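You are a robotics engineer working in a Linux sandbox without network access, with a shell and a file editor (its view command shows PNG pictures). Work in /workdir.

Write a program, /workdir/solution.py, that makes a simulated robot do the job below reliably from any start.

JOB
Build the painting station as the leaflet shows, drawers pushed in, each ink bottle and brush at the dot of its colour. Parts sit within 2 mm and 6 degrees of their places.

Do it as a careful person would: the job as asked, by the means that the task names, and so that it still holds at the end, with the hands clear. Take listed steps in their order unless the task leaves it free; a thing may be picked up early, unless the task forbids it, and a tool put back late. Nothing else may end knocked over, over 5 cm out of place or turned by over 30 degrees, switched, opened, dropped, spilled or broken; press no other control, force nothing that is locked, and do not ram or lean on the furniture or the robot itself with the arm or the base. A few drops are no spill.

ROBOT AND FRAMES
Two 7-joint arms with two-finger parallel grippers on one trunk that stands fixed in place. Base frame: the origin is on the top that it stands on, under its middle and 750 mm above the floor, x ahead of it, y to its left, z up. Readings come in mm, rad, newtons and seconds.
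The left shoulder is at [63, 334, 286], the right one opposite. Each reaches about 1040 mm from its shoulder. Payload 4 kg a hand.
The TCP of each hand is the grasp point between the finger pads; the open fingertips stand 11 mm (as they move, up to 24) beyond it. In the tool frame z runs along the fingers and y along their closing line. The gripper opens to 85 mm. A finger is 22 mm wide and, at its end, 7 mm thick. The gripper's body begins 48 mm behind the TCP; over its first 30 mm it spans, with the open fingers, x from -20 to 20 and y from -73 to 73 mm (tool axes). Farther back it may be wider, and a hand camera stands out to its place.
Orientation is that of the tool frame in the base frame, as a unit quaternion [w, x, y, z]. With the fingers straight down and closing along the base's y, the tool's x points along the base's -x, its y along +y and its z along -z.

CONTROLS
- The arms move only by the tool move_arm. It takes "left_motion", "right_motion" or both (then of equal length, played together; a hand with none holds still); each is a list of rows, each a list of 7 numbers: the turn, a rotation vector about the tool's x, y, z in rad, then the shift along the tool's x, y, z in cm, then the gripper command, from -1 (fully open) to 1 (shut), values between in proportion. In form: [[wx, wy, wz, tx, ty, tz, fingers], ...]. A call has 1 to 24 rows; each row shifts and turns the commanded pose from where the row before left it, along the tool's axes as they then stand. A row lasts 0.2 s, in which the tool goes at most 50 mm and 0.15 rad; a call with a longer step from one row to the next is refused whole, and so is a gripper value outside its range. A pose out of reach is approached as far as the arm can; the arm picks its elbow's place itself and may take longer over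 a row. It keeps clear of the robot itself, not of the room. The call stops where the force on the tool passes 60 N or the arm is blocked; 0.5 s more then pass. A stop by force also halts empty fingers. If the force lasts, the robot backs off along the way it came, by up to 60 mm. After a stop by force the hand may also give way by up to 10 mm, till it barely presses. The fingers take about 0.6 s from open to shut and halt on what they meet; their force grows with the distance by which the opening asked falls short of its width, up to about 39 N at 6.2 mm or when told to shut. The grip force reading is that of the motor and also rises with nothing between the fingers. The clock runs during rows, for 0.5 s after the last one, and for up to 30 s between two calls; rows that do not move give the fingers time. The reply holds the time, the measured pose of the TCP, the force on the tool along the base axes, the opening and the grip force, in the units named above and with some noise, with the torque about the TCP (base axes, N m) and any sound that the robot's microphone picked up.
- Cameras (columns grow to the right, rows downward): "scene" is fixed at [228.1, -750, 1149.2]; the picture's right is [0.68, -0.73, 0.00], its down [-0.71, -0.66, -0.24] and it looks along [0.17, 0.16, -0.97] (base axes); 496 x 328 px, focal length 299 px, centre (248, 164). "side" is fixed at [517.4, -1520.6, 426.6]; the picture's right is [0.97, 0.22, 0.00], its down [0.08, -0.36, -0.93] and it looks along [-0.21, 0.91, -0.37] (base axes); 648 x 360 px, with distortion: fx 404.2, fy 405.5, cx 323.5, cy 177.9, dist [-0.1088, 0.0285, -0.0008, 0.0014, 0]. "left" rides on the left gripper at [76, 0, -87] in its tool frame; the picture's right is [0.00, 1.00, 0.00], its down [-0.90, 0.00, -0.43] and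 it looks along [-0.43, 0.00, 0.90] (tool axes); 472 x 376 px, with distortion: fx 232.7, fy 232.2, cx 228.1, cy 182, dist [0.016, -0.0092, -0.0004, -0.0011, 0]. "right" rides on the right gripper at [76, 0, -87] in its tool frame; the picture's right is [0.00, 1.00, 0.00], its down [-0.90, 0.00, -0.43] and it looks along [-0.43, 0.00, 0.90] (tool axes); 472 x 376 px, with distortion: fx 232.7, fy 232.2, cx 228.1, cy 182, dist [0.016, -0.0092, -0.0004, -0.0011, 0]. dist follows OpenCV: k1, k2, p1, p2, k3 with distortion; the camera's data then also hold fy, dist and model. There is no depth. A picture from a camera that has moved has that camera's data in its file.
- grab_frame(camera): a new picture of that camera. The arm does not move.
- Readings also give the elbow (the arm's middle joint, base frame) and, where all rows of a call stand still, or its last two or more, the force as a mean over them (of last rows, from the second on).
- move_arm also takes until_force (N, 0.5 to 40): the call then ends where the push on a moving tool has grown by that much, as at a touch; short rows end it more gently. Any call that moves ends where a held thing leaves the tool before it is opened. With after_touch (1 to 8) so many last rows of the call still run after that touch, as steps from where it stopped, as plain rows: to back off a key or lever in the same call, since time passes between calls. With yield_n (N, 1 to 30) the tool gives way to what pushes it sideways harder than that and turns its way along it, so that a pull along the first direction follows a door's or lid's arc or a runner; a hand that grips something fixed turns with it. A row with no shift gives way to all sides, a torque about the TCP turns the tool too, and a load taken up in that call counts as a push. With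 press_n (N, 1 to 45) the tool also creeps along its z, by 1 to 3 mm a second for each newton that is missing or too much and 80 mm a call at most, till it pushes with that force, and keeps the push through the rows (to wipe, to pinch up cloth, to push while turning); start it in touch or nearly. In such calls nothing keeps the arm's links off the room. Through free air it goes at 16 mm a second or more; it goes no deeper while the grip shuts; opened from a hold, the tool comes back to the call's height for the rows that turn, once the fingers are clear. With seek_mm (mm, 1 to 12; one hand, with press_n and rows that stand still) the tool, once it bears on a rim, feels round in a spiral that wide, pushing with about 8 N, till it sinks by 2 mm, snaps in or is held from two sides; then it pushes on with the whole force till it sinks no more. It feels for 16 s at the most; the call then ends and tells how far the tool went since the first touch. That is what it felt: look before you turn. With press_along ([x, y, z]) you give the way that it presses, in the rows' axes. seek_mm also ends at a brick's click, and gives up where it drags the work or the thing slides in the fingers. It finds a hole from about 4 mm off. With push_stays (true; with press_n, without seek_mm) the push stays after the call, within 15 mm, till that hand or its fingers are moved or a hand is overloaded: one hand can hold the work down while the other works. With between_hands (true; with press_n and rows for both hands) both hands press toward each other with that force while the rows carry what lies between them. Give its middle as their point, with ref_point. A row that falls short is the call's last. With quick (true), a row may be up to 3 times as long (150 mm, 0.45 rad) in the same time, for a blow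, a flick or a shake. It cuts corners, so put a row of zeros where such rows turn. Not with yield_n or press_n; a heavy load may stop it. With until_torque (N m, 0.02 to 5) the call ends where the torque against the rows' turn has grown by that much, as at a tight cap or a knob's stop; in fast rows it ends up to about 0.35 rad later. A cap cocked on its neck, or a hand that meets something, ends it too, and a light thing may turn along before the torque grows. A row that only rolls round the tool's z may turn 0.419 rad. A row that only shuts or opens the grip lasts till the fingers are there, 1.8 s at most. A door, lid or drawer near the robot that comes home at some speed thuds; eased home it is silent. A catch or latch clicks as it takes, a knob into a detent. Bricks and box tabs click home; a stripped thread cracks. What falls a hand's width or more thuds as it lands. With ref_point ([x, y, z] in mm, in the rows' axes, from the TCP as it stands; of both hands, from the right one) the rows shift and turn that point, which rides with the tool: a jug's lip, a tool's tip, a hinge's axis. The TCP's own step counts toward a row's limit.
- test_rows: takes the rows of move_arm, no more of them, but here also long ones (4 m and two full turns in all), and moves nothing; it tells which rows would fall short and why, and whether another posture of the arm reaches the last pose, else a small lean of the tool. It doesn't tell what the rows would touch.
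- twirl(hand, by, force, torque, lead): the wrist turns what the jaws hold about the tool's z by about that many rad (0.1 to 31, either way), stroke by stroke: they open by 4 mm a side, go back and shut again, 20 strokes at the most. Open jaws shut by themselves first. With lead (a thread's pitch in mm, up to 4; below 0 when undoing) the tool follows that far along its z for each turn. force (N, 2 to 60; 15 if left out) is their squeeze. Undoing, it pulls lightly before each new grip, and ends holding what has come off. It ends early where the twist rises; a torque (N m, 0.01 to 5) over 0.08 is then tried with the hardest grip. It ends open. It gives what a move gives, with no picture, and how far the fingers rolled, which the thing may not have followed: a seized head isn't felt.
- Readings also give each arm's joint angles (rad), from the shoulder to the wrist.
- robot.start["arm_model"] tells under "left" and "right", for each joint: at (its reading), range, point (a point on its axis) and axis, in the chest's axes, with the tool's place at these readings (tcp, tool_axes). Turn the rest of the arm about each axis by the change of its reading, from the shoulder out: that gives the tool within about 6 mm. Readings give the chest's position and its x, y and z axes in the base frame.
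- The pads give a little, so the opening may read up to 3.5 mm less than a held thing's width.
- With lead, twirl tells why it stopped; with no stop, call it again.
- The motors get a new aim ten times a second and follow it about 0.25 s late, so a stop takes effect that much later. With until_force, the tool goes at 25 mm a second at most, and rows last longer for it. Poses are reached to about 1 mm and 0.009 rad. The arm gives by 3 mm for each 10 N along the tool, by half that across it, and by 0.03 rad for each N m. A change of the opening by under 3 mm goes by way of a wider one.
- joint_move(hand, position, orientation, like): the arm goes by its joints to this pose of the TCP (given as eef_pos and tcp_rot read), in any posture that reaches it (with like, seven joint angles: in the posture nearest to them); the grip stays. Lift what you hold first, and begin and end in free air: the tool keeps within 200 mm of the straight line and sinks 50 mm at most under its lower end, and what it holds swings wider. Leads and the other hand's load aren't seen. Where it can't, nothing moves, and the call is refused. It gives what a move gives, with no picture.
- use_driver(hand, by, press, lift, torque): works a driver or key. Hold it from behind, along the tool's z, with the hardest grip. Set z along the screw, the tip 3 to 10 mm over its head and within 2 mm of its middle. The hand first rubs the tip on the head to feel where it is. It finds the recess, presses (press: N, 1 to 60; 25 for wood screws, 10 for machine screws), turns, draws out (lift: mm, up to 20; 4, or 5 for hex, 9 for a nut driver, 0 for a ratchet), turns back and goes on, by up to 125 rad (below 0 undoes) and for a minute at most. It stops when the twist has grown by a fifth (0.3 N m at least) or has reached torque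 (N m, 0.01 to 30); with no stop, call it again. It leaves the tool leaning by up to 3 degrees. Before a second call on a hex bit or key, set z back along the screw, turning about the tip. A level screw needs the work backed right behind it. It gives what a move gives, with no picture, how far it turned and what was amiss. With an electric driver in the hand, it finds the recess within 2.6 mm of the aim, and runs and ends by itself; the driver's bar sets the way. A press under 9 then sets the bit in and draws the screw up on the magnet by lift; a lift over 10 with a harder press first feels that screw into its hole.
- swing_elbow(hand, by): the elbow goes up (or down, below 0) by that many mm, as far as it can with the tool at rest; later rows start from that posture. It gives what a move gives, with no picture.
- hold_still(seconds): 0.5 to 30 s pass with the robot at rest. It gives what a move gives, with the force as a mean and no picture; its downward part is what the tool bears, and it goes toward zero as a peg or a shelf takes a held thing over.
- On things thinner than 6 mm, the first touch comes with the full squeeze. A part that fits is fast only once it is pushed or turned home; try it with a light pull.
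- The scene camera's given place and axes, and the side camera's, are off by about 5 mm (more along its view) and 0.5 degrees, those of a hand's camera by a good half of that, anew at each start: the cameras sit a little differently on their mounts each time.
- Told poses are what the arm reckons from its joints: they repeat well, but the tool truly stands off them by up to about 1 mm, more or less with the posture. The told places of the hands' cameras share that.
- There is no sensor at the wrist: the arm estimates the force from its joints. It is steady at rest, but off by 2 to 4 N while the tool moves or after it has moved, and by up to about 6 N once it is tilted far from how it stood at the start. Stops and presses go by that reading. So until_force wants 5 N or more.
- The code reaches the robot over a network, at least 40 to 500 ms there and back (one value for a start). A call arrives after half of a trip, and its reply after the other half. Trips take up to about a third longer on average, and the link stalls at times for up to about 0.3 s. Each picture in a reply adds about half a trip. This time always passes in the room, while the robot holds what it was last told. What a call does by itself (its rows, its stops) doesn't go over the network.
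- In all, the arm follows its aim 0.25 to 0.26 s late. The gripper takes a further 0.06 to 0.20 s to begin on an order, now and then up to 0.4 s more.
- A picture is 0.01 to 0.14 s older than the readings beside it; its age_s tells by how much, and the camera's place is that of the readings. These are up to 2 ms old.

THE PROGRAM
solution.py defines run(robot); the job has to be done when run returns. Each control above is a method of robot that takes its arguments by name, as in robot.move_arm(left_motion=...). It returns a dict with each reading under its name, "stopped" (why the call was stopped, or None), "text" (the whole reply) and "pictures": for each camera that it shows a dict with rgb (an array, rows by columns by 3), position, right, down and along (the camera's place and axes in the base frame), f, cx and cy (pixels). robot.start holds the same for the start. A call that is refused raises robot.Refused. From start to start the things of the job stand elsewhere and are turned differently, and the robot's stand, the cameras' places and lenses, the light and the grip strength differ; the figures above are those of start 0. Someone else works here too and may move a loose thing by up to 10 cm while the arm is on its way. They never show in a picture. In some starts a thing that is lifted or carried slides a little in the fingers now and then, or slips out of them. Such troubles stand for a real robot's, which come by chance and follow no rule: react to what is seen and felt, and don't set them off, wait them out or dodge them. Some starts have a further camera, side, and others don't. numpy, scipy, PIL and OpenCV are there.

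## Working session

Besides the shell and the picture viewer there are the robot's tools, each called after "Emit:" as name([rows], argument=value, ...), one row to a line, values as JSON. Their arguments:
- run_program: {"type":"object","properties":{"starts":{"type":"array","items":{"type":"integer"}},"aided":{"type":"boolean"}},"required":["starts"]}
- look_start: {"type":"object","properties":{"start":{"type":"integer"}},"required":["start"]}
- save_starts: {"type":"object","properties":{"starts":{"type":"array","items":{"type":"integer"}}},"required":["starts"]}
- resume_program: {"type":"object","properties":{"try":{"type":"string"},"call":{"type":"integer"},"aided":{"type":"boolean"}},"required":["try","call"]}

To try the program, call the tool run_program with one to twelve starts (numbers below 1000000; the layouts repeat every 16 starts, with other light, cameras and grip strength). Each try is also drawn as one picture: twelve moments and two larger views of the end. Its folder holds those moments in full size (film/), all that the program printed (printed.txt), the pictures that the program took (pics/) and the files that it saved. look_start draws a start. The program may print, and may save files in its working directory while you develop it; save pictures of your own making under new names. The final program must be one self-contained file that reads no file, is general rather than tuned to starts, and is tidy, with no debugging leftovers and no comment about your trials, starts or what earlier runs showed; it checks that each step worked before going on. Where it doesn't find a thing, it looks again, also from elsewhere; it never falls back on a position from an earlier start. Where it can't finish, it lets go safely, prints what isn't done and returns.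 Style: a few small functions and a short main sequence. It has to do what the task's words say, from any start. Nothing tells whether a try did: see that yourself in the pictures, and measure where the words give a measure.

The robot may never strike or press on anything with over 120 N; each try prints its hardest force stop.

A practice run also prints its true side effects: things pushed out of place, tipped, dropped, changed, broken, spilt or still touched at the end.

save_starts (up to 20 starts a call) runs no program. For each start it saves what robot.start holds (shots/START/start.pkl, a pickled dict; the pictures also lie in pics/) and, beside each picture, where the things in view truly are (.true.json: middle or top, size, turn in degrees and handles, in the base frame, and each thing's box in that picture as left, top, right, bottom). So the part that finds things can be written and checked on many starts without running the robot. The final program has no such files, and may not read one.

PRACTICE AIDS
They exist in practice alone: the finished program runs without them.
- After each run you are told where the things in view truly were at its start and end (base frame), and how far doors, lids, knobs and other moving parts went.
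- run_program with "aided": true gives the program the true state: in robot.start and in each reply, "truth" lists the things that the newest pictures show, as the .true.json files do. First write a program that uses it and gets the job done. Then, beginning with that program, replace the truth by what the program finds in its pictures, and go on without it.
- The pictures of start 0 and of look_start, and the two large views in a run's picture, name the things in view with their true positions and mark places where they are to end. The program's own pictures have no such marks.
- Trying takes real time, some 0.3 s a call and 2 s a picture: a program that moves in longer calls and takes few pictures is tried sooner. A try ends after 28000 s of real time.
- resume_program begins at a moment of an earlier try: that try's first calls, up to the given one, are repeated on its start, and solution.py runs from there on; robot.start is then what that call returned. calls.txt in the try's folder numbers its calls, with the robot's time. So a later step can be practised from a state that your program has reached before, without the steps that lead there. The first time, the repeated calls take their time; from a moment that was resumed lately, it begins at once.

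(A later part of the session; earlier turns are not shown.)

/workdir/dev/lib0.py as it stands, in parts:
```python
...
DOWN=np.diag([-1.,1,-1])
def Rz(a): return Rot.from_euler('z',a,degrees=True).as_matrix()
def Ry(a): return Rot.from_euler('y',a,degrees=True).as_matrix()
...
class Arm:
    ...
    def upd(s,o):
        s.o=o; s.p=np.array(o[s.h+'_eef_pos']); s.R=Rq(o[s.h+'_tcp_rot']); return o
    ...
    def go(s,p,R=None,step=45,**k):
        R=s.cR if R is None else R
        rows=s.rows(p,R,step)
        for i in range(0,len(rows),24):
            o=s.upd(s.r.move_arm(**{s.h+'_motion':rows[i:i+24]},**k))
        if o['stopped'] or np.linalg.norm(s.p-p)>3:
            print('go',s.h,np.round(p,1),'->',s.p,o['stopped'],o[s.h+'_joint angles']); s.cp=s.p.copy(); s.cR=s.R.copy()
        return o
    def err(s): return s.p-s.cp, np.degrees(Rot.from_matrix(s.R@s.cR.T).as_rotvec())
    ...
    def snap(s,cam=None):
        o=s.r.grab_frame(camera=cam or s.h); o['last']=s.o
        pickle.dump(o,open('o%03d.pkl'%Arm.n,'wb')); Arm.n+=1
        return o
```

View /workdir/v/a.png

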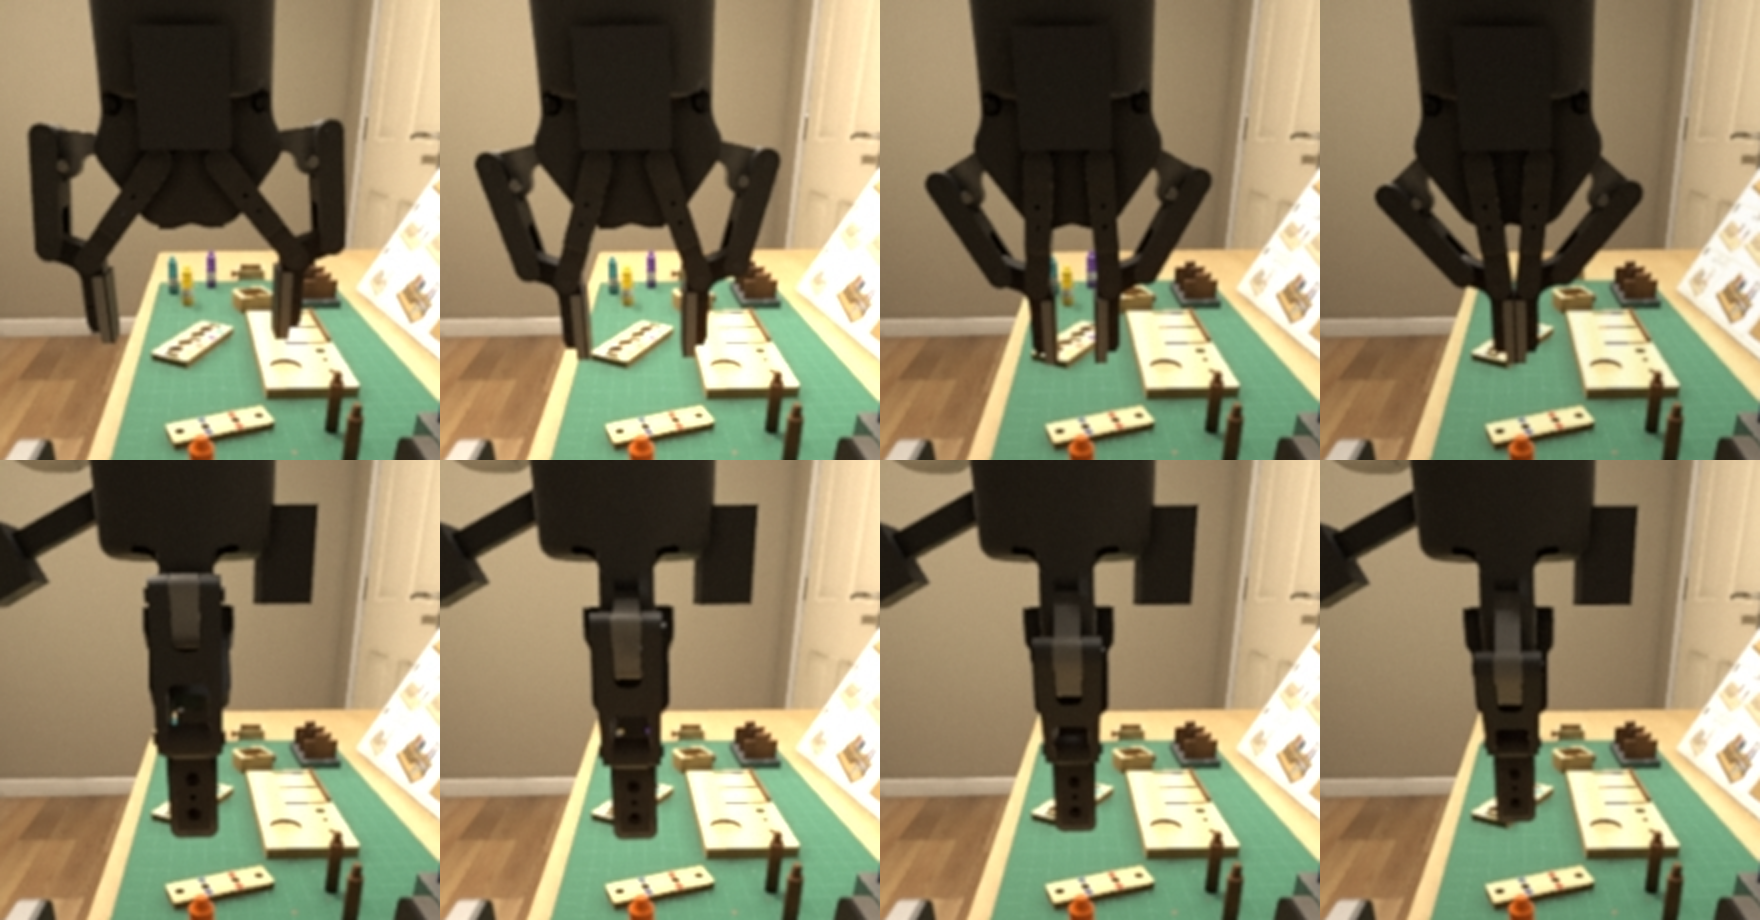

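View /workdir/v/b.png

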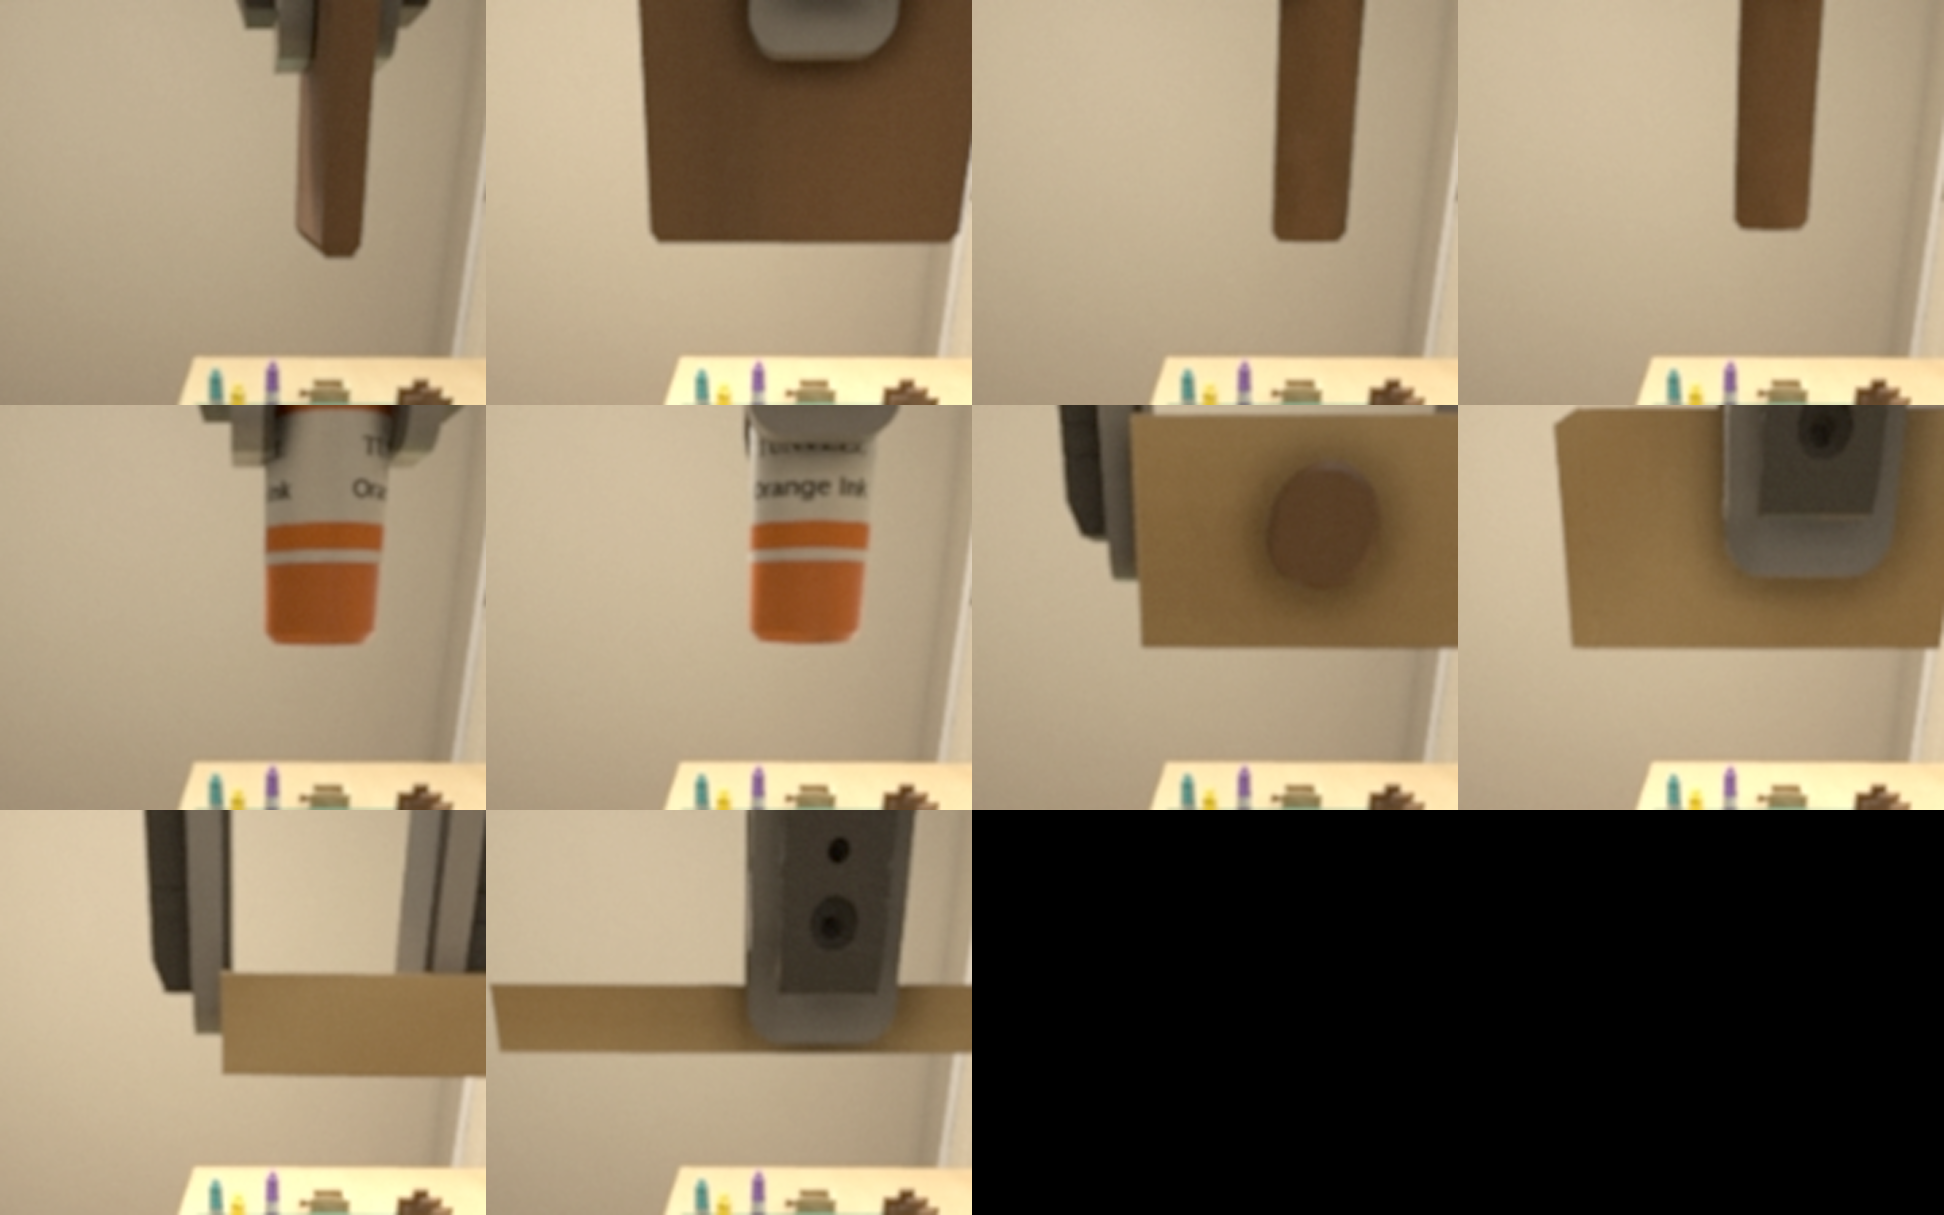

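```bash
cd /workdir
cat dev/lib0.py > solution.py; cat >> solution.py <<'E'
def run(robot):
    a=Arm(robot); l=Arm(robot,'left')
    l.go(l.p+[0,250,0])
    a.go([a.p[0],a.p[1],350]); a.go([330,-680,320],Rz(90)@DOWN); R=Rz(180)@DOWN
    for x,ys in ((254,(-880,-680,-480,-280)),(444,(-280,-480,-680,-880))):
        for y in ys:
            a.go([x+(30 if y==-280 and x<300 else 0),y,243],R); a.snap(); print(a.o['right_joint angles'],a.o['right_elbow'])
    T={}
    for c in ('scene',):
        o=a.snap(c)
    b=[t for t in o['truth'] if t['name']=='station base'][0]
    p=np.array([*b['centre'][:2],140])+[20,0,0]
    az=np.degrees(np.arctan2(p[1]+330,p[0]-60))
    for k in (135,45,-45,-135):
        a.go(p,Rz(az+180+k)@DOWN); a.snap(); print(a.o['right_joint angles'])
E
```

```text
(no output)
```

Emit:
run_program(starts=[96,98,100,101], aided=true)

```text
start 96: the program ran to its end; ended at 35 s after 28 calls; force stops 0; side effects: none; picture: runs/010_start96/film.png
truly, at the start (base frame, mm): station base middle [246.0, -572.0, 21.0], turned 106.0 degrees; station upright middle [195.0, -880.0, 40.0], turned 90.0 degrees; station upright middle [195.0, -835.0, 40.0], turned 90.0 degrees; station upright middle [195.0, -790.0, 40.0], turned 90.0 degrees; bottle deck middle [426.0, -574.0, 15.0], turned -16.0 degrees; little drawer middle [237.0, -1042.0, 15.0], turned -69.0 degrees; little drawer middle [290.0, -789.0, 24.0], turned 88.0 degrees; rail post middle [270.0, -410.0, 43.0], turned 90.0 degrees; rail post middle [270.0, -350.0, 43.0], turned 90.0 degrees; brush rail middle [391.0, -416.0, 14.0], turned 69.0 degrees; water pot middle [340.0, -277.0, 29.0], turned 159.0 degrees; yellow ink bottle middle [462.0, -779.0, 45.0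], turned 147.0 degrees; orange ink bottle middle [400.0, -319.0, 45.0], turned -35.0 degrees; purple ink bottle middle [465.0, -998.0, 10.0], turned 175.0 degrees; teal ink bottle middle [495.0, -821.0, 36.0], turned 137.0 degrees; red mop brush middle [185.0, -321.0, 94.0], turned 90.0 degrees
truly, at the end (base frame, mm): station base middle [246.0, -572.0, 21.0], turned 106.0 degrees; station upright middle [195.0, -880.0, 40.0], turned 90.0 degrees; station upright middle [195.0, -835.0, 40.0], turned 90.0 degrees; station upright middle [195.0, -790.0, 40.0], turned 90.0 degrees; bottle deck middle [426.0, -574.0, 15.0], turned -16.0 degrees; little drawer middle [237.0, -1042.0, 15.0], turned -69.0 degrees; little drawer middle [290.0, -789.0, 24.0], turned 88.0 degrees; rail post middle [270.0, -410.0, 43.0], turned 90.0 degrees; rail post middle [270.0, -350.0, 43.0], turned 90.0 degrees; brush rail middle [391.0, -416.0, 14.0], turned 69.0 degrees; water pot middle [340.0, -277.0, 29.0], turned 159.0 degrees; yellow ink bottle middle [462.0, -779.0, 45.0], turned 147.0 degrees; orange ink bottle middle [400.0, -319.0, 45.0], turned -35.0 degrees; purple ink bottle middle [465.0, -998.0, 10.0], turned 175.0 degrees; teal ink bottle middle [495.0, -821.0, 36.0], turned 137.0 degrees; red mop brush middle [185.0, -321.0, 94.0], turned 90.0 degrees
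[-1.45, 0.763, -0.494, 1.012, 0.333, 1.44, 1.035] [89.0, -616.8, 591.9]
[-1.524, 0.344, -0.609, 1.726, 0.215, 1.136, 0.848] [60.0, -468.0, 683.1]
[-1.421, -0.075, -0.698, 2.135, -0.052, 1.063, 0.749] [47.8, -296.0, 704.9]
[-1.316, -0.37, -1.114, 2.161, -0.36, 1.175, 0.374] [12.1, -180.0, 676.1]
[-2.189, -0.539, -1.817, 1.754, -0.546, 1.288, 0.499] [177.2, -142.0, 644.2]
[-2.775, -0.553, -1.918, 1.679, -0.541, 1.299, 0.96] [265.9, -236.2, 640.9]
go right [ 444 -680  243] -> [ 444.4 -602.5  243.7] None [-3.065, -0.93, -1.536, 1.477, -0.935, 1.656, 1.44]
[-3.065, -0.93, -1.536, 1.477, -0.935, 1.656, 1.44] [399.0, -292.0, 532.1]
go right [ 444 -880  243] -> [ 444.5 -602.5  243.6] None [-3.063, -0.965, -1.485, 1.478, -0.97, 1.691, 1.464]
[-3.063, -0.965, -1.485, 1.478, -0.97, 1.691, 1.464] [408.0, -292.0, 520.3]
go right [ 266. -572.  140.] -> [ 290.5 -576.   154. ] None [-3.06, -0.714, -1.676, 2.066, -0.803, 1.131, 3.061]
[-3.06, -0.714, -1.676, 2.066, -0.803, 1.131, 3.061]
go right [ 266. -572.  140.] -> [ 276.2 -573.3  145.8] None [-3.061, -0.932, -1.449, 2.117, -0.967, 1.332, 2.41]
[-3.061, -0.932, -1.449, 2.117, -0.967, 1.332, 2.41]
go right [ 266. -572.  140.] -> [ 274.  -573.   144.1] None [-3.061, -0.785, -1.592, 2.126, -0.88, 1.164, 1.414]
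[-3.061, -0.785, -1.592, 2.126, -0.88, 1.164, 1.414]
go right [ 266. -572.  140.] -> [ 270.9 -572.9  142.3] None [-3.058, -0.789, -1.587, 2.135, -0.88, 1.155, -0.012]
[-3.058, -0.789, -1.587, 2.135, -0.88, 1.155, -0.012]

start 98: the program ran to its end; ended at 44 s after 28 calls; force stops 0; side effects: none; picture: runs/010_start98/film.png
truly, at the start (base frame, mm): station base middle [325.0, -600.0, 21.0], turned 90.0 degrees; station upright middle [245.0, -880.0, 40.0], turned 90.0 degrees; station upright middle [245.0, -835.0, 40.0], turned 90.0 degrees; station upright middle [245.0, -790.0, 40.0], turned 90.0 degrees; bottle deck middle [475.0, -632.0, 15.0], turned -43.0 degrees; little drawer middle [412.0, -942.0, 24.0], turned 123.0 degrees; little drawer middle [376.0, -814.0, 24.0], turned -66.0 degrees; rail post middle [320.0, -410.0, 43.0], turned 90.0 degrees; rail post middle [320.0, -350.0, 43.0], turned 90.0 degrees; brush rail middle [275.0, -231.0, 13.0], turned 71.0 degrees; water pot middle [370.0, -377.0, 29.0], turned 69.0 degrees; yellow ink bottle middle [447.0, -814.0, 45.0], turned 108.0 degrees; orange ink bottle middle [476.0, -353.0, 45.0], turned -134.0 degrees; purple ink bottle middle [358.0, -1035.0, 36.0], turned -28.0 degrees; teal ink bottle middle [546.0, -849.0, 36.0], turned 100.0 degrees; red mop brush middle [235.0, -321.0, 94.0], turned 90.0 degrees
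truly, at the end (base frame, mm): station base middle [325.0, -600.0, 21.0], turned 90.0 degrees; station upright middle [245.0, -880.0, 40.0], turned 90.0 degrees; station upright middle [245.0, -835.0, 40.0], turned 90.0 degrees; station upright middle [245.0, -790.0, 40.0], turned 90.0 degrees; bottle deck middle [475.0, -632.0, 15.0], turned -43.0 degrees; little drawer middle [412.0, -942.0, 24.0], turned 123.0 degrees; little drawer middle [376.0, -814.0, 24.0], turned -66.0 degrees; rail post middle [320.0, -410.0, 43.0], turned 90.0 degrees; rail post middle [320.0, -350.0, 43.0], turned 90.0 degrees; brush rail middle [275.0, -231.0, 13.0], turned 71.0 degrees; water pot middle [370.0, -377.0, 29.0], turned 69.0 degrees; yellow ink bottle middle [447.0, -814.0, 45.0], turned 108.0 degrees; orange ink bottle middle [476.0, -353.0, 45.0], turned -134.0 degrees; purple ink bottle middle [358.0, -1035.0, 36.0], turned -28.0 degrees; teal ink bottle middle [546.0, -849.0, 36.0], turned 100.0 degrees; red mop brush middle [235.0, -321.0, 94.0], turned 90.0 degrees
[-1.251, 0.707, -0.04, 1.033, 0.028, 1.4, 1.218] [141.0, -591.0, 606.0]
[-1.147, 0.284, -0.103, 1.738, 0.035, 1.117, 1.033] [104.2, -440.0, 690.0]
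[-0.922, -0.065, -0.241, 2.143, -0.016, 1.061, 0.688] [38.0, -310.1, 706.0]
[-0.693, -0.136, -0.785, 2.164, -0.108, 1.079, -0.037] [8.0, -296.0, 701.9]
[-0.487, 0.368, -0.826, 1.756, 0.291, 1.148, -0.428] [186.9, -405.9, 679.9]
[-0.911, 0.41, -0.757, 1.681, 0.302, 1.173, 0.077] [154.9, -463.9, 672.8]
[-1.115, 0.649, -0.688, 1.295, 0.401, 1.339, 0.436] [164.0, -559.0, 623.0]
[-1.047, 1.07, -0.548, 0.356, 0.483, 1.765, 0.859] [237.8, -651.0, 490.8]
[-1.459, 0.677, -1.061, 1.908, 0.707, 0.995, 1.672]
[-1.216, 0.504, -0.634, 1.916, 0.391, 0.85, 0.4]
[-0.918, 0.428, -0.208, 1.93, 0.117, 0.792, -0.894]
[-0.604, 0.414, 0.215, 1.946, -0.122, 0.789, -2.232]

start 100: the program ran to its end; ended at 37 s after 28 calls; force stops 0; side effects: none; picture: runs/010_start100/film.png
truly, at the start (base frame, mm): station base middle [278.0, -580.0, 21.0], turned 91.0 degrees; station upright middle [202.0, -861.0, 40.0], turned 91.0 degrees; station upright middle [201.0, -816.0, 40.0], turned 91.0 degrees; station upright middle [201.0, -771.0, 40.0], turned 91.0 degrees; bottle deck middle [453.0, -586.0, 15.0], turned -98.0 degrees; little drawer middle [304.0, -900.0, 24.0], turned 9.0 degrees; little drawer middle [305.0, -791.0, 24.0], turned 58.0 degrees; rail post middle [270.0, -390.0, 43.0], turned 91.0 degrees; rail post middle [269.0, -330.0, 43.0], turned 91.0 degrees; brush rail middle [457.0, -204.0, 12.0], turned 51.0 degrees; water pot middle [366.0, -244.0, 29.0], turned -132.0 degrees; yellow ink bottle middle [449.0, -751.0, 45.0], turned 115.0 degrees; orange ink bottle middle [389.0, -302.0, 45.0], turned 50.0 degrees; purple ink bottle middle [240.0, -1008.0, 36.0], turned -9.0 degrees; teal ink bottle middle [466.0, -826.0, 45.0], turned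 -88.0 degrees; red mop brush middle [183.0, -302.0, 94.0], turned 91.0 degrees
truly, at the end (base frame, mm): station base middle [278.0, -580.0, 21.0], turned 91.0 degrees; station upright middle [202.0, -861.0, 40.0], turned 91.0 degrees; station upright middle [201.0, -816.0, 40.0], turned 91.0 degrees; station upright middle [201.0, -771.0, 40.0], turned 91.0 degrees; bottle deck middle [453.0, -586.0, 15.0], turned -98.0 degrees; little drawer middle [304.0, -900.0, 24.0], turned 9.0 degrees; little drawer middle [305.0, -791.0, 24.0], turned 58.0 degrees; rail post middle [270.0, -390.0, 43.0], turned 91.0 degrees; rail post middle [269.0, -330.0, 43.0], turned 91.0 degrees; brush rail middle [457.0, -204.0, 12.0], turned 51.0 degrees; water pot middle [366.0, -244.0, 29.0], turned -132.0 degrees; yellow ink bottle middle [449.0, -751.0, 45.0], turned 115.0 degrees; orange ink bottle middle [389.0, -302.0, 45.0], turned 50.0 degrees; purple ink bottle middle [240.0, -1008.0, 36.0], turned -9.0 degrees; teal ink bottle middle [466.0, -826.0, 45.0], turned -88.0 degrees; red mop brush middle [183.0, -302.0, 94.0], turned 91.0 degrees
[-1.141, 0.707, 0.199, 1.04, -0.127, 1.405, 1.311] [168.9, -582.0, 604.8]
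[-0.929, 0.279, 0.178, 1.747, -0.051, 1.119, 1.121] [126.0, -427.1, 690.1]
[-0.656, -0.072, 0.005, 2.15, 0.003, 1.063, 0.658] [33.1, -315.9, 706.1]
[-0.335, -0.11, -0.489, 2.169, -0.056, 1.073, -0.126] [11.0, -319.3, 703.9]
[-0.274, 0.3, -0.518, 1.765, 0.162, 1.122, -0.297] [175.1, -369.1, 689.0]
[-0.656, 0.337, -0.379, 1.691, 0.136, 1.141, 0.237] [164.9, -418.2, 684.0]
[-0.922, 0.572, -0.311, 1.311, 0.175, 1.286, 0.606] [192.0, -514.1, 639.8]
[-1.007, 1.045, -0.262, 0.367, 0.229, 1.742, 0.911] [248.9, -639.8, 497.9]
[-1.365, 0.429, -0.73, 2.07, 0.412, 0.784, 1.93]
[-1.049, 0.353, -0.295, 2.073, 0.147, 0.738, 0.637]
[-0.756, 0.326, 0.075, 2.089, -0.037, 0.726, -0.745]
[-0.454, 0.342, 0.459, 2.1, -0.223, 0.742, -2.119]

start 101: the program ran to its end; ended at 41 s after 28 calls; force stops 0; side effects: none; picture: runs/010_start101/film.png
truly, at the start (base frame, mm): station base middle [280.0, -589.0, 21.0], turned 90.0 degrees; station upright middle [202.0, -870.0, 40.0], turned 90.0 degrees; station upright middle [202.0, -825.0, 40.0], turned 90.0 degrees; station upright middle [202.0, -780.0, 40.0], turned 90.0 degrees; bottle deck middle [456.0, -575.0, 15.0], turned 68.0 degrees; little drawer middle [341.0, -979.0, 19.0], turned -71.0 degrees; little drawer middle [297.0, -777.0, 24.0], turned -1.0 degrees; rail post middle [274.0, -400.0, 43.0], turned 90.0 degrees; rail post middle [273.0, -340.0, 43.0], turned 90.0 degrees; brush rail middle [375.0, -491.0, 14.0], turned -90.0 degrees; water pot middle [350.0, -363.0, 29.0], turned 34.0 degrees; yellow ink bottle middle [415.0, -699.0, 45.0], turned -110.0 degrees; orange ink bottle middle [467.0, -313.0, 45.0], turned 87.0 degrees; purple ink bottle middle [424.0, -895.0, 45.0], turned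 -134.0 degrees; teal ink bottle middle [382.0, -770.0, 45.0], turned 128.0 degrees; red mop brush middle [188.0, -311.0, 94.0], turned 90.0 degrees
truly, at the end (base frame, mm): station base middle [280.0, -589.0, 21.0], turned 90.0 degrees; station upright middle [202.0, -870.0, 40.0], turned 90.0 degrees; station upright middle [202.0, -825.0, 40.0], turned 90.0 degrees; station upright middle [202.0, -780.0, 40.0], turned 90.0 degrees; bottle deck middle [456.0, -575.0, 15.0], turned 68.0 degrees; little drawer middle [341.0, -979.0, 19.0], turned -71.0 degrees; little drawer middle [297.0, -777.0, 24.0], turned -1.0 degrees; rail post middle [274.0, -400.0, 43.0], turned 90.0 degrees; rail post middle [273.0, -340.0, 43.0], turned 90.0 degrees; brush rail middle [375.0, -491.0, 14.0], turned -90.0 degrees; water pot middle [350.0, -363.0, 29.0], turned 34.0 degrees; yellow ink bottle middle [415.0, -699.0, 45.0], turned -110.0 degrees; orange ink bottle middle [467.0, -313.0, 45.0], turned 87.0 degrees; purple ink bottle middle [424.0, -895.0, 45.0], turned -134.0 degrees; teal ink bottle middle [382.0, -770.0, 45.0], turned 128.0 degrees; red mop brush middle [188.0, -311.0, 94.0], turned 90.0 degrees
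[-1.438, 0.752, -0.459, 1.025, 0.311, 1.426, 1.049] [92.1, -614.1, 595.0]
[-1.482, 0.328, -0.553, 1.735, 0.195, 1.124, 0.867] [65.9, -462.9, 685.0]
[-1.396, -0.068, -0.681, 2.133, -0.044, 1.061, 0.738] [47.9, -299.1, 705.1]
[-1.3, -0.349, -1.127, 2.159, -0.335, 1.161, 0.333] [11.0, -189.0, 679.1]
[-2.189, -0.548, -1.812, 1.749, -0.552, 1.297, 0.504] [180.1, -139.0, 641.8]
[-2.772, -0.562, -1.908, 1.676, -0.546, 1.306, 0.969] [269.0, -234.0, 638.9]
go right [ 444 -680  243] -> [ 444.1 -602.3  242.9] None [-3.063, -0.922, -1.552, 1.478, -0.922, 1.642, 1.431]
[-3.063, -0.922, -1.552, 1.478, -0.922, 1.642, 1.431] [397.1, -292.0, 534.9]
go right [ 444 -880  243] -> [ 445.3 -603.   244.2] None [-3.058, -0.946, -1.511, 1.48, -0.949, 1.663, 1.449]
[-3.058, -0.946, -1.511, 1.48, -0.949, 1.663, 1.449] [403.0, -290.0, 527.0]
go right [ 300. -589.  140.] -> [ 326.9 -590.9  158.1] None [-3.061, -0.901, -1.557, 1.953, -0.941, 1.346, 3.063]
[-3.061, -0.901, -1.557, 1.953, -0.941, 1.346, 3.063]
go right [ 300. -589.  140.] -> [ 318.7 -589.4  153.2] None [-3.061, -0.867, -1.592, 1.981, -0.915, 1.285, 2.606]
[-3.061, -0.867, -1.592, 1.981, -0.915, 1.285, 2.606]
go right [ 300. -589.  140.] -> [ 313.6 -588.6  149.5] None [-3.06, -0.859, -1.599, 2.004, -0.916, 1.255, 1.752]
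[-3.06, -0.859, -1.599, 2.004, -0.916, 1.255, 1.752]
go right [ 300. -589.  140.] -> [ 311.  -588.2  147.5] None [-3.061, -0.86, -1.6, 2.011, -0.916, 1.25, 0.744]
[-3.061, -0.86, -1.6, 2.011, -0.916, 1.25, 0.744]
```

```bash
cd /workdir
cat >> dev/lib0.py <<'E'
def ik(p,R):
    w=np.array(p)-309*R[:,2]-[60,-330,286]; d=np.linalg.norm(w); r=np.hypot(*w[:2])
    j1=np.arctan2(w[1],w[0])+np.arcsin(24.9/r)*SG
    j4=np.arccos(np.clip((d*d-420.8**2-314.3**2)/(2*420.8*314.3),-1,1))
    j2=np.arctan2(r,w[2])-np.arctan2(314.3*np.sin(j4),420.8+314.3*np.cos(j4))
    M=Rot.from_euler('ZY',[j1,j2+j4]).as_matrix().T@R@Rz(180)
    a,b,c=Rot.from_matrix(M).as_euler('ZYZ')
    return [j1,j2,0,j4,-a,b,-c]
SG=1
def jm(s,p,R):
    q=Rot.from_matrix(R).as_quat(); t=s.o['time']; like=ik(p,R); w=time.time()
    o=s.upd(s.r.joint_move(hand=s.h,position=[float(x) for x in p],orientation=[float(q[3]),*map(float,q[:3])],like=[float(x) for x in like]))
    s.cp=np.array(p,float); s.cR=R
    print('jm',s.cp,*s.err(),np.array(like),np.array(o['right_joint angles'])-like,round(o['time']-t,1),round(time.time()-w,1),o['stopped'])
    return o
Arm.jm=jm
E
cat dev/lib0.py > solution.py; cat >> solution.py <<'E'
def run(robot):
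    a=Arm(robot); l=Arm(robot,'left')
    l.go(l.p+[0,250,0])
    a.go([a.p[0],a.p[1],350]); o=a.jm([330,-680,320],Rz(90)@DOWN); R=Rz(180)@DOWN
    print(o['text'][-400:])
    for x,ys in ((254,(-880,-680,-480,-280)),(444,(-280,-480,-680,-860))):
        for y in ys:
            a.jm([x+(30 if y==-280 and x<300 else 0),y,243],R); a.snap()
    o=a.snap('scene')
    b=[t for t in o['truth'] if t['name']=='station base'][0]
    p=np.array([*b['centre'][:2],140])+[20,0,0]
    az=np.degrees(np.arctan2(p[1]+330,p[0]-60))
    for k in (135,45,-45,-135):
        a.jm(p,Rz(az+180+k)@DOWN); a.snap()
    a.go(p-[0,0,5]); print(a.err())
    a.jm(p,Rz(az+180+150)@DOWN)
    a.go(p-[0,0,5]); print(a.err())
    a.jm([300,-400,250],R)
    a.jm([200,-340,240],Rz(180)@Ry(-30)@DOWN)
    a.jm([450,-950,140],Rz(120)@Ry(30)@DOWN)
E
```

```text
(no output)
```

Emit:
run_program(starts=[96], aided=true)

```text
start 96: the program ran to its end; ended at 84 s after 34 calls; force stops 0; side effects: none; picture: runs/011_start96/film.png
truly, at the start (base frame, mm): station base middle [246.0, -572.0, 21.0], turned 106.0 degrees; station upright middle [195.0, -880.0, 40.0], turned 90.0 degrees; station upright middle [195.0, -835.0, 40.0], turned 90.0 degrees; station upright middle [195.0, -790.0, 40.0], turned 90.0 degrees; bottle deck middle [426.0, -574.0, 15.0], turned -16.0 degrees; little drawer middle [237.0, -1042.0, 15.0], turned -69.0 degrees; little drawer middle [290.0, -789.0, 24.0], turned 88.0 degrees; rail post middle [270.0, -410.0, 43.0], turned 90.0 degrees; rail post middle [270.0, -350.0, 43.0], turned 90.0 degrees; brush rail middle [391.0, -416.0, 14.0], turned 69.0 degrees; water pot middle [340.0, -277.0, 29.0], turned 159.0 degrees; yellow ink bottle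 middle [462.0, -779.0, 45.0], turned 147.0 degrees; orange ink bottle middle [400.0, -319.0, 45.0], turned -35.0 degrees; purple ink bottle middle [465.0, -998.0, 10.0], turned 175.0 degrees; teal ink bottle middle [495.0, -821.0, 36.0], turned 137.0 degrees; red mop brush middle [185.0, -321.0, 94.0], turned 90.0 degrees
truly, at the end (base frame, mm): station base middle [246.0, -572.0, 21.0], turned 106.0 degrees; station upright middle [195.0, -880.0, 40.0], turned 90.0 degrees; station upright middle [195.0, -835.0, 40.0], turned 90.0 degrees; station upright middle [195.0, -790.0, 40.0], turned 90.0 degrees; bottle deck middle [426.0, -574.0, 15.0], turned -16.0 degrees; little drawer middle [237.0, -1042.0, 15.0], turned -69.0 degrees; little drawer middle [290.0, -789.0, 24.0], turned 88.0 degrees; rail post middle [270.0, -410.0, 43.0], turned 90.0 degrees; rail post middle [270.0, -350.0, 43.0], turned 90.0 degrees; brush rail middle [391.0, -416.0, 14.0], turned 69.0 degrees; water pot middle [340.0, -277.0, 29.0], turned 159.0 degrees; yellow ink bottle middle [462.0, -779.0, 45.0], turned 147.0 degrees; orange ink bottle middle [400.0, -319.0, 45.0], turned -35.0 degrees; purple ink bottle middle [465.0, -998.0, 10.0], turned 175.0 degrees; teal ink bottle middle [495.0, -821.0, 36.0], turned 137.0 degrees; red mop brush middle [185.0, -321.0, 94.0], turned 90.0 degrees
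7.3 None
jm [ 254. -680.  243.] [0.4 0.4 0. ] [ 0.    0.11 -0.11] [-1.    0.28  0.    1.74  0.    1.12  1.  ] [-0.07 -0.   -0.01 -0.    0.    0.    0.06] 2.8 3.0 None
jm [ 254. -480.  243.] [-0.1  0.6 -0.3] [-0.23  0.11 -0.11] [-0.56 -0.07  0.    2.15 -0.    1.06  0.56] [-0.01 -0.    0.08  0.    0.01  0.    0.09] 2.3 2.8 None
jm [ 284. -280.  243.] [ 0.2  0.5 -0.2] [-0.11  0.11 -0.11] [ 0.33 -0.11  0.    2.18 -0.    1.06 -0.33] [-0.05  0.    0.06 -0.    0.01  0.    0.1 ] 3.5 3.5 None
jm [ 444. -280.  243.] [-0.2 -0.1 -0.7] [-0.23  0.23 -0.11] [ 0.19  0.26  0.    1.78 -0.    1.11 -0.19] [-0.05  0.    0.02 -0.    0.    0.    0.07] 2.1 2.0 None
jm [ 444. -480.  243.] [-0.6 -0.5  0.2] [0. 0. 0.] [-0.31  0.31  0.    1.7  -0.    1.13  0.31] [-0.04 -0.    0.03 -0.   -0.01  0.    0.08] 2.5 2.3 None
jm [ 444. -680.  243.] [ 0.  -0.4 -0.3] [0. 0. 0.] [-0.69  0.55  0.    1.32  0.    1.27  0.69] [-0.04 -0.    0.02 -0.   -0.01  0.    0.06] 2.2 2.2 None
jm [ 444. -860.  243.] [ 0.1  0.1 -0.7] [0. 0. 0.] [-0.91  0.94  0.    0.57  0.    1.63  0.91] [-0.03 -0.    0.04  0.   -0.03  0.    0.05] 2.9 2.7 None
jm [ 266. -572.  140.] [ 0.3 -0.1  0. ] [-0.16  0.17  0.14] [-0.79  0.28  0.    2.17 -0.    0.7   2.28] [-0.08 -0.    0.   -0.    0.01  0.    0.08] 5.4 4.9 None
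jm [ 266. -572.  140.] [ 0.2 -0.3 -0.1] [0.12 0.11 0.24] [-0.79  0.28  0.    2.17  0.    0.7   0.71] [-0.04 -0.    0.06 -0.   -0.03  0.01  0.12] 5.4 5.8 None
jm [ 266. -572.  140.] [ 0.   0.  -0.1] [ 0.08 -0.08  0.14] [-0.79  0.28  0.    2.17 -0.    0.7  -0.86] [-0.09 -0.   -0.01 -0.    0.    0.    0.09] 5.6 5.5 None
jm [ 266. -572.  140.] [0.2 0.1 0. ] [-0.11  0.    0.35] [-0.79  0.28  0.    2.17  0.    0.7  -2.43] [-0.01 -0.    0.08  0.   -0.03  0.    0.12] 5.4 5.0 None
(array([-0.2, -0.1,  0.1]), array([-0.11,  0.  , -0.22]))
jm [ 266. -572.  140.] [-0.1  0.2 -0.3] [-0.09  0.07 -0.27] [-0.79  0.28  0.    2.17 -0.    0.7   2.54] [-0.11 -0.   -0.04  0.    0.02  0.    0.06] 15.0 12.7 None
(array([ 0. , -0.1,  0.2]), array([-0.09,  0.07, -0.27]))
jm [ 300. -400.  250.] [-0.2 -0.3 -0.5] [ 0.11 -0.11  0.  ] [-0.18 -0.07  0.    2.12  0.    1.08  0.18] [-0.04 -0.    0.06  0.    0.    0.    0.1 ] 7.6 6.3 None
jm [ 200. -340.  240.] [0.1 0.4 0.5] [-0.17  0.02 -0.19] [ 0.05  0.12  0.    2.13 -0.03  1.42 -0.04] [-0.05 -0.    0.04 -0.    0.04  0.    0.07] 1.7 2.1 None
jm [ 450. -950.  140.] [0.3 0.8 0.1] [-0.12 -0.02  0.12] [-0.96  0.83  0.    1.29  0.09  0.5  -0.16] [-0.04 -0.    0.    0.   -0.05 -0.01  0.08] 4.3 4.0 None
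```

```bash
cd /workdir; head -20 runs/011_start96/printed.txt | cut -c1-230
```

```text
jm [ 330. -680.  320.] [ 0.5  0.1 -0.6] [-0.24 -0.08  0.  ] [-0.86  0.32  0.    1.43  0.    1.39 -0.71] [-0.05 -0.    0.01  0.   -0.   -0.    0.06] 3.4 3.6 None
_pos: [330.5, -679.9, 319.4]
right_tcp_rot: [0.001, 0.707, -0.707, 0.002]
right_ft_force: [-1.1, -0.1, 0.1]
right_ft_torque: [-0.06, -0.07, 0.02]
right_width: 85.2
right_finger_force: 0.0
right_joint angles: [-0.909, 0.318, 0.009, 1.433, 0.0, 1.386, -0.653]
right_elbow: [137.0, -437.0, 685.9]
chest position: [-0.1, -0.1, 285.9]
chest axes: [[1.0, 0.0001, 0.0], [-0.0001, 1.0, 0.0], [0.0, 0.0, 1.0]]
jm [ 254. -880.  243.] [ 0.2 -0.1 -0.6] [ 0.11  0.11 -0.11] [-1.19  0.71  0.    1.04 -0.    1.4   1.19] [-0.05  0.   -0.02 -0.01  0.01  0.    0.04] 6.2 7.3 None
jm [ 254. -680.  243.] [0.4 0.4 0. ] [ 0.    0.11 -0.11] [-1.    0.28  0.    1.74  0.    1.12  1.  ] [-0.07 -0.   -0.01 -0.    0.    0.    0.06] 2.8 3.0 None
jm [ 254. -480.  243.] [-0.1  0.6 -0.3] [-0.23  0.11 -0.11] [-0.56 -0.07  0.    2.15 -0.    1.06  0.56] [-0.01 -0.    0.08  0.    0.01  0.    0.09] 2.3 2.8 None
jm [ 284. -280.  243.] [ 0.2  0.5 -0.2] [-0.11  0.11 -0.11] [ 0.33 -0.11  0.    2.18 -0.    1.06 -0.33] [-0.05  0.    0.06 -0.    0.01  0.    0.1 ] 3.5 3.5 None
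jm [ 444. -280.  243.] [-0.2 -0.1 -0.7] [-0.23  0.23 -0.11] [ 0.19  0.26  0.    1.78 -0.    1.11 -0.19] [-0.05  0.    0.02 -0.    0.    0.    0.07] 2.1 2.0 None
jm [ 444. -480.  243.] [-0.6 -0.5  0.2] [0. 0. 0.] [-0.31  0.31  0.    1.7  -0.    1.13  0.31] [-0.04 -0.    0.03 -0.   -0.01  0.    0.08] 2.5 2.3 None
jm [ 444. -680.  243.] [ 0.  -0.4 -0.3] [0. 0. 0.] [-0.69  0.55  0.    1.32  0.    1.27  0.69] [-0.04 -0.    0.02 -0.   -0.01  0.    0.06] 2.2 2.2 None
jm [ 444. -860.  243.] [ 0.1  0.1 -0.7] [0. 0. 0.] [-0.91  0.94  0.    0.57  0.    1.63  0.91] [-0.03 -0.    0.04  0.   -0.03  0.    0.05] 2.9 2.7 None
jm [ 266. -572.  140.] [ 0.3 -0.1  0. ] [-0.16  0.17  0.14] [-0.79  0.28  0.    2.17 -0.    0.7   2.28] [-0.08 -0.    0.   -0.    0.01  0.    0.08] 5.4 4.9 None
```

```bash
cd /workdir
sed -i 's/^SG=1/SG=0.25/; s/^    print(.jm.*$//' dev/lib0.py
cat dev/lib0.py > solution.py; cat >> solution.py <<'E'
def run(robot):
    a=Arm(robot); l=Arm(robot,'left')
    def go(p,R):
        a.go(p,R)
        if abs(a.o['right_joint angles'][2])>.5: a.jm(p,R)
    l.go(l.p+[0,250,0])
    a.go([a.p[0],a.p[1],350]); go([330,-680,320],Rz(90)@DOWN); R=Rz(180)@DOWN
    for x,ys in ((254,(-880,-680,-480,-280)),(444,(-280,-480,-680,-860))):
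        for y in ys:
            go([x+(30 if y==-280 and x<300 else 0),y,243],R); a.snap()
    o=a.snap('scene')
    b=[t for t in o['truth'] if t['name']=='station base'][0]
    p=np.array([*b['centre'][:2],140])+[20,0,0]
    az=np.degrees(np.arctan2(p[1]+330,p[0]-60))
    for k in (135,45,-45,-135):
        go(p,Rz(az+180+k)@DOWN); a.snap()
E
```

```text
(no output)
```

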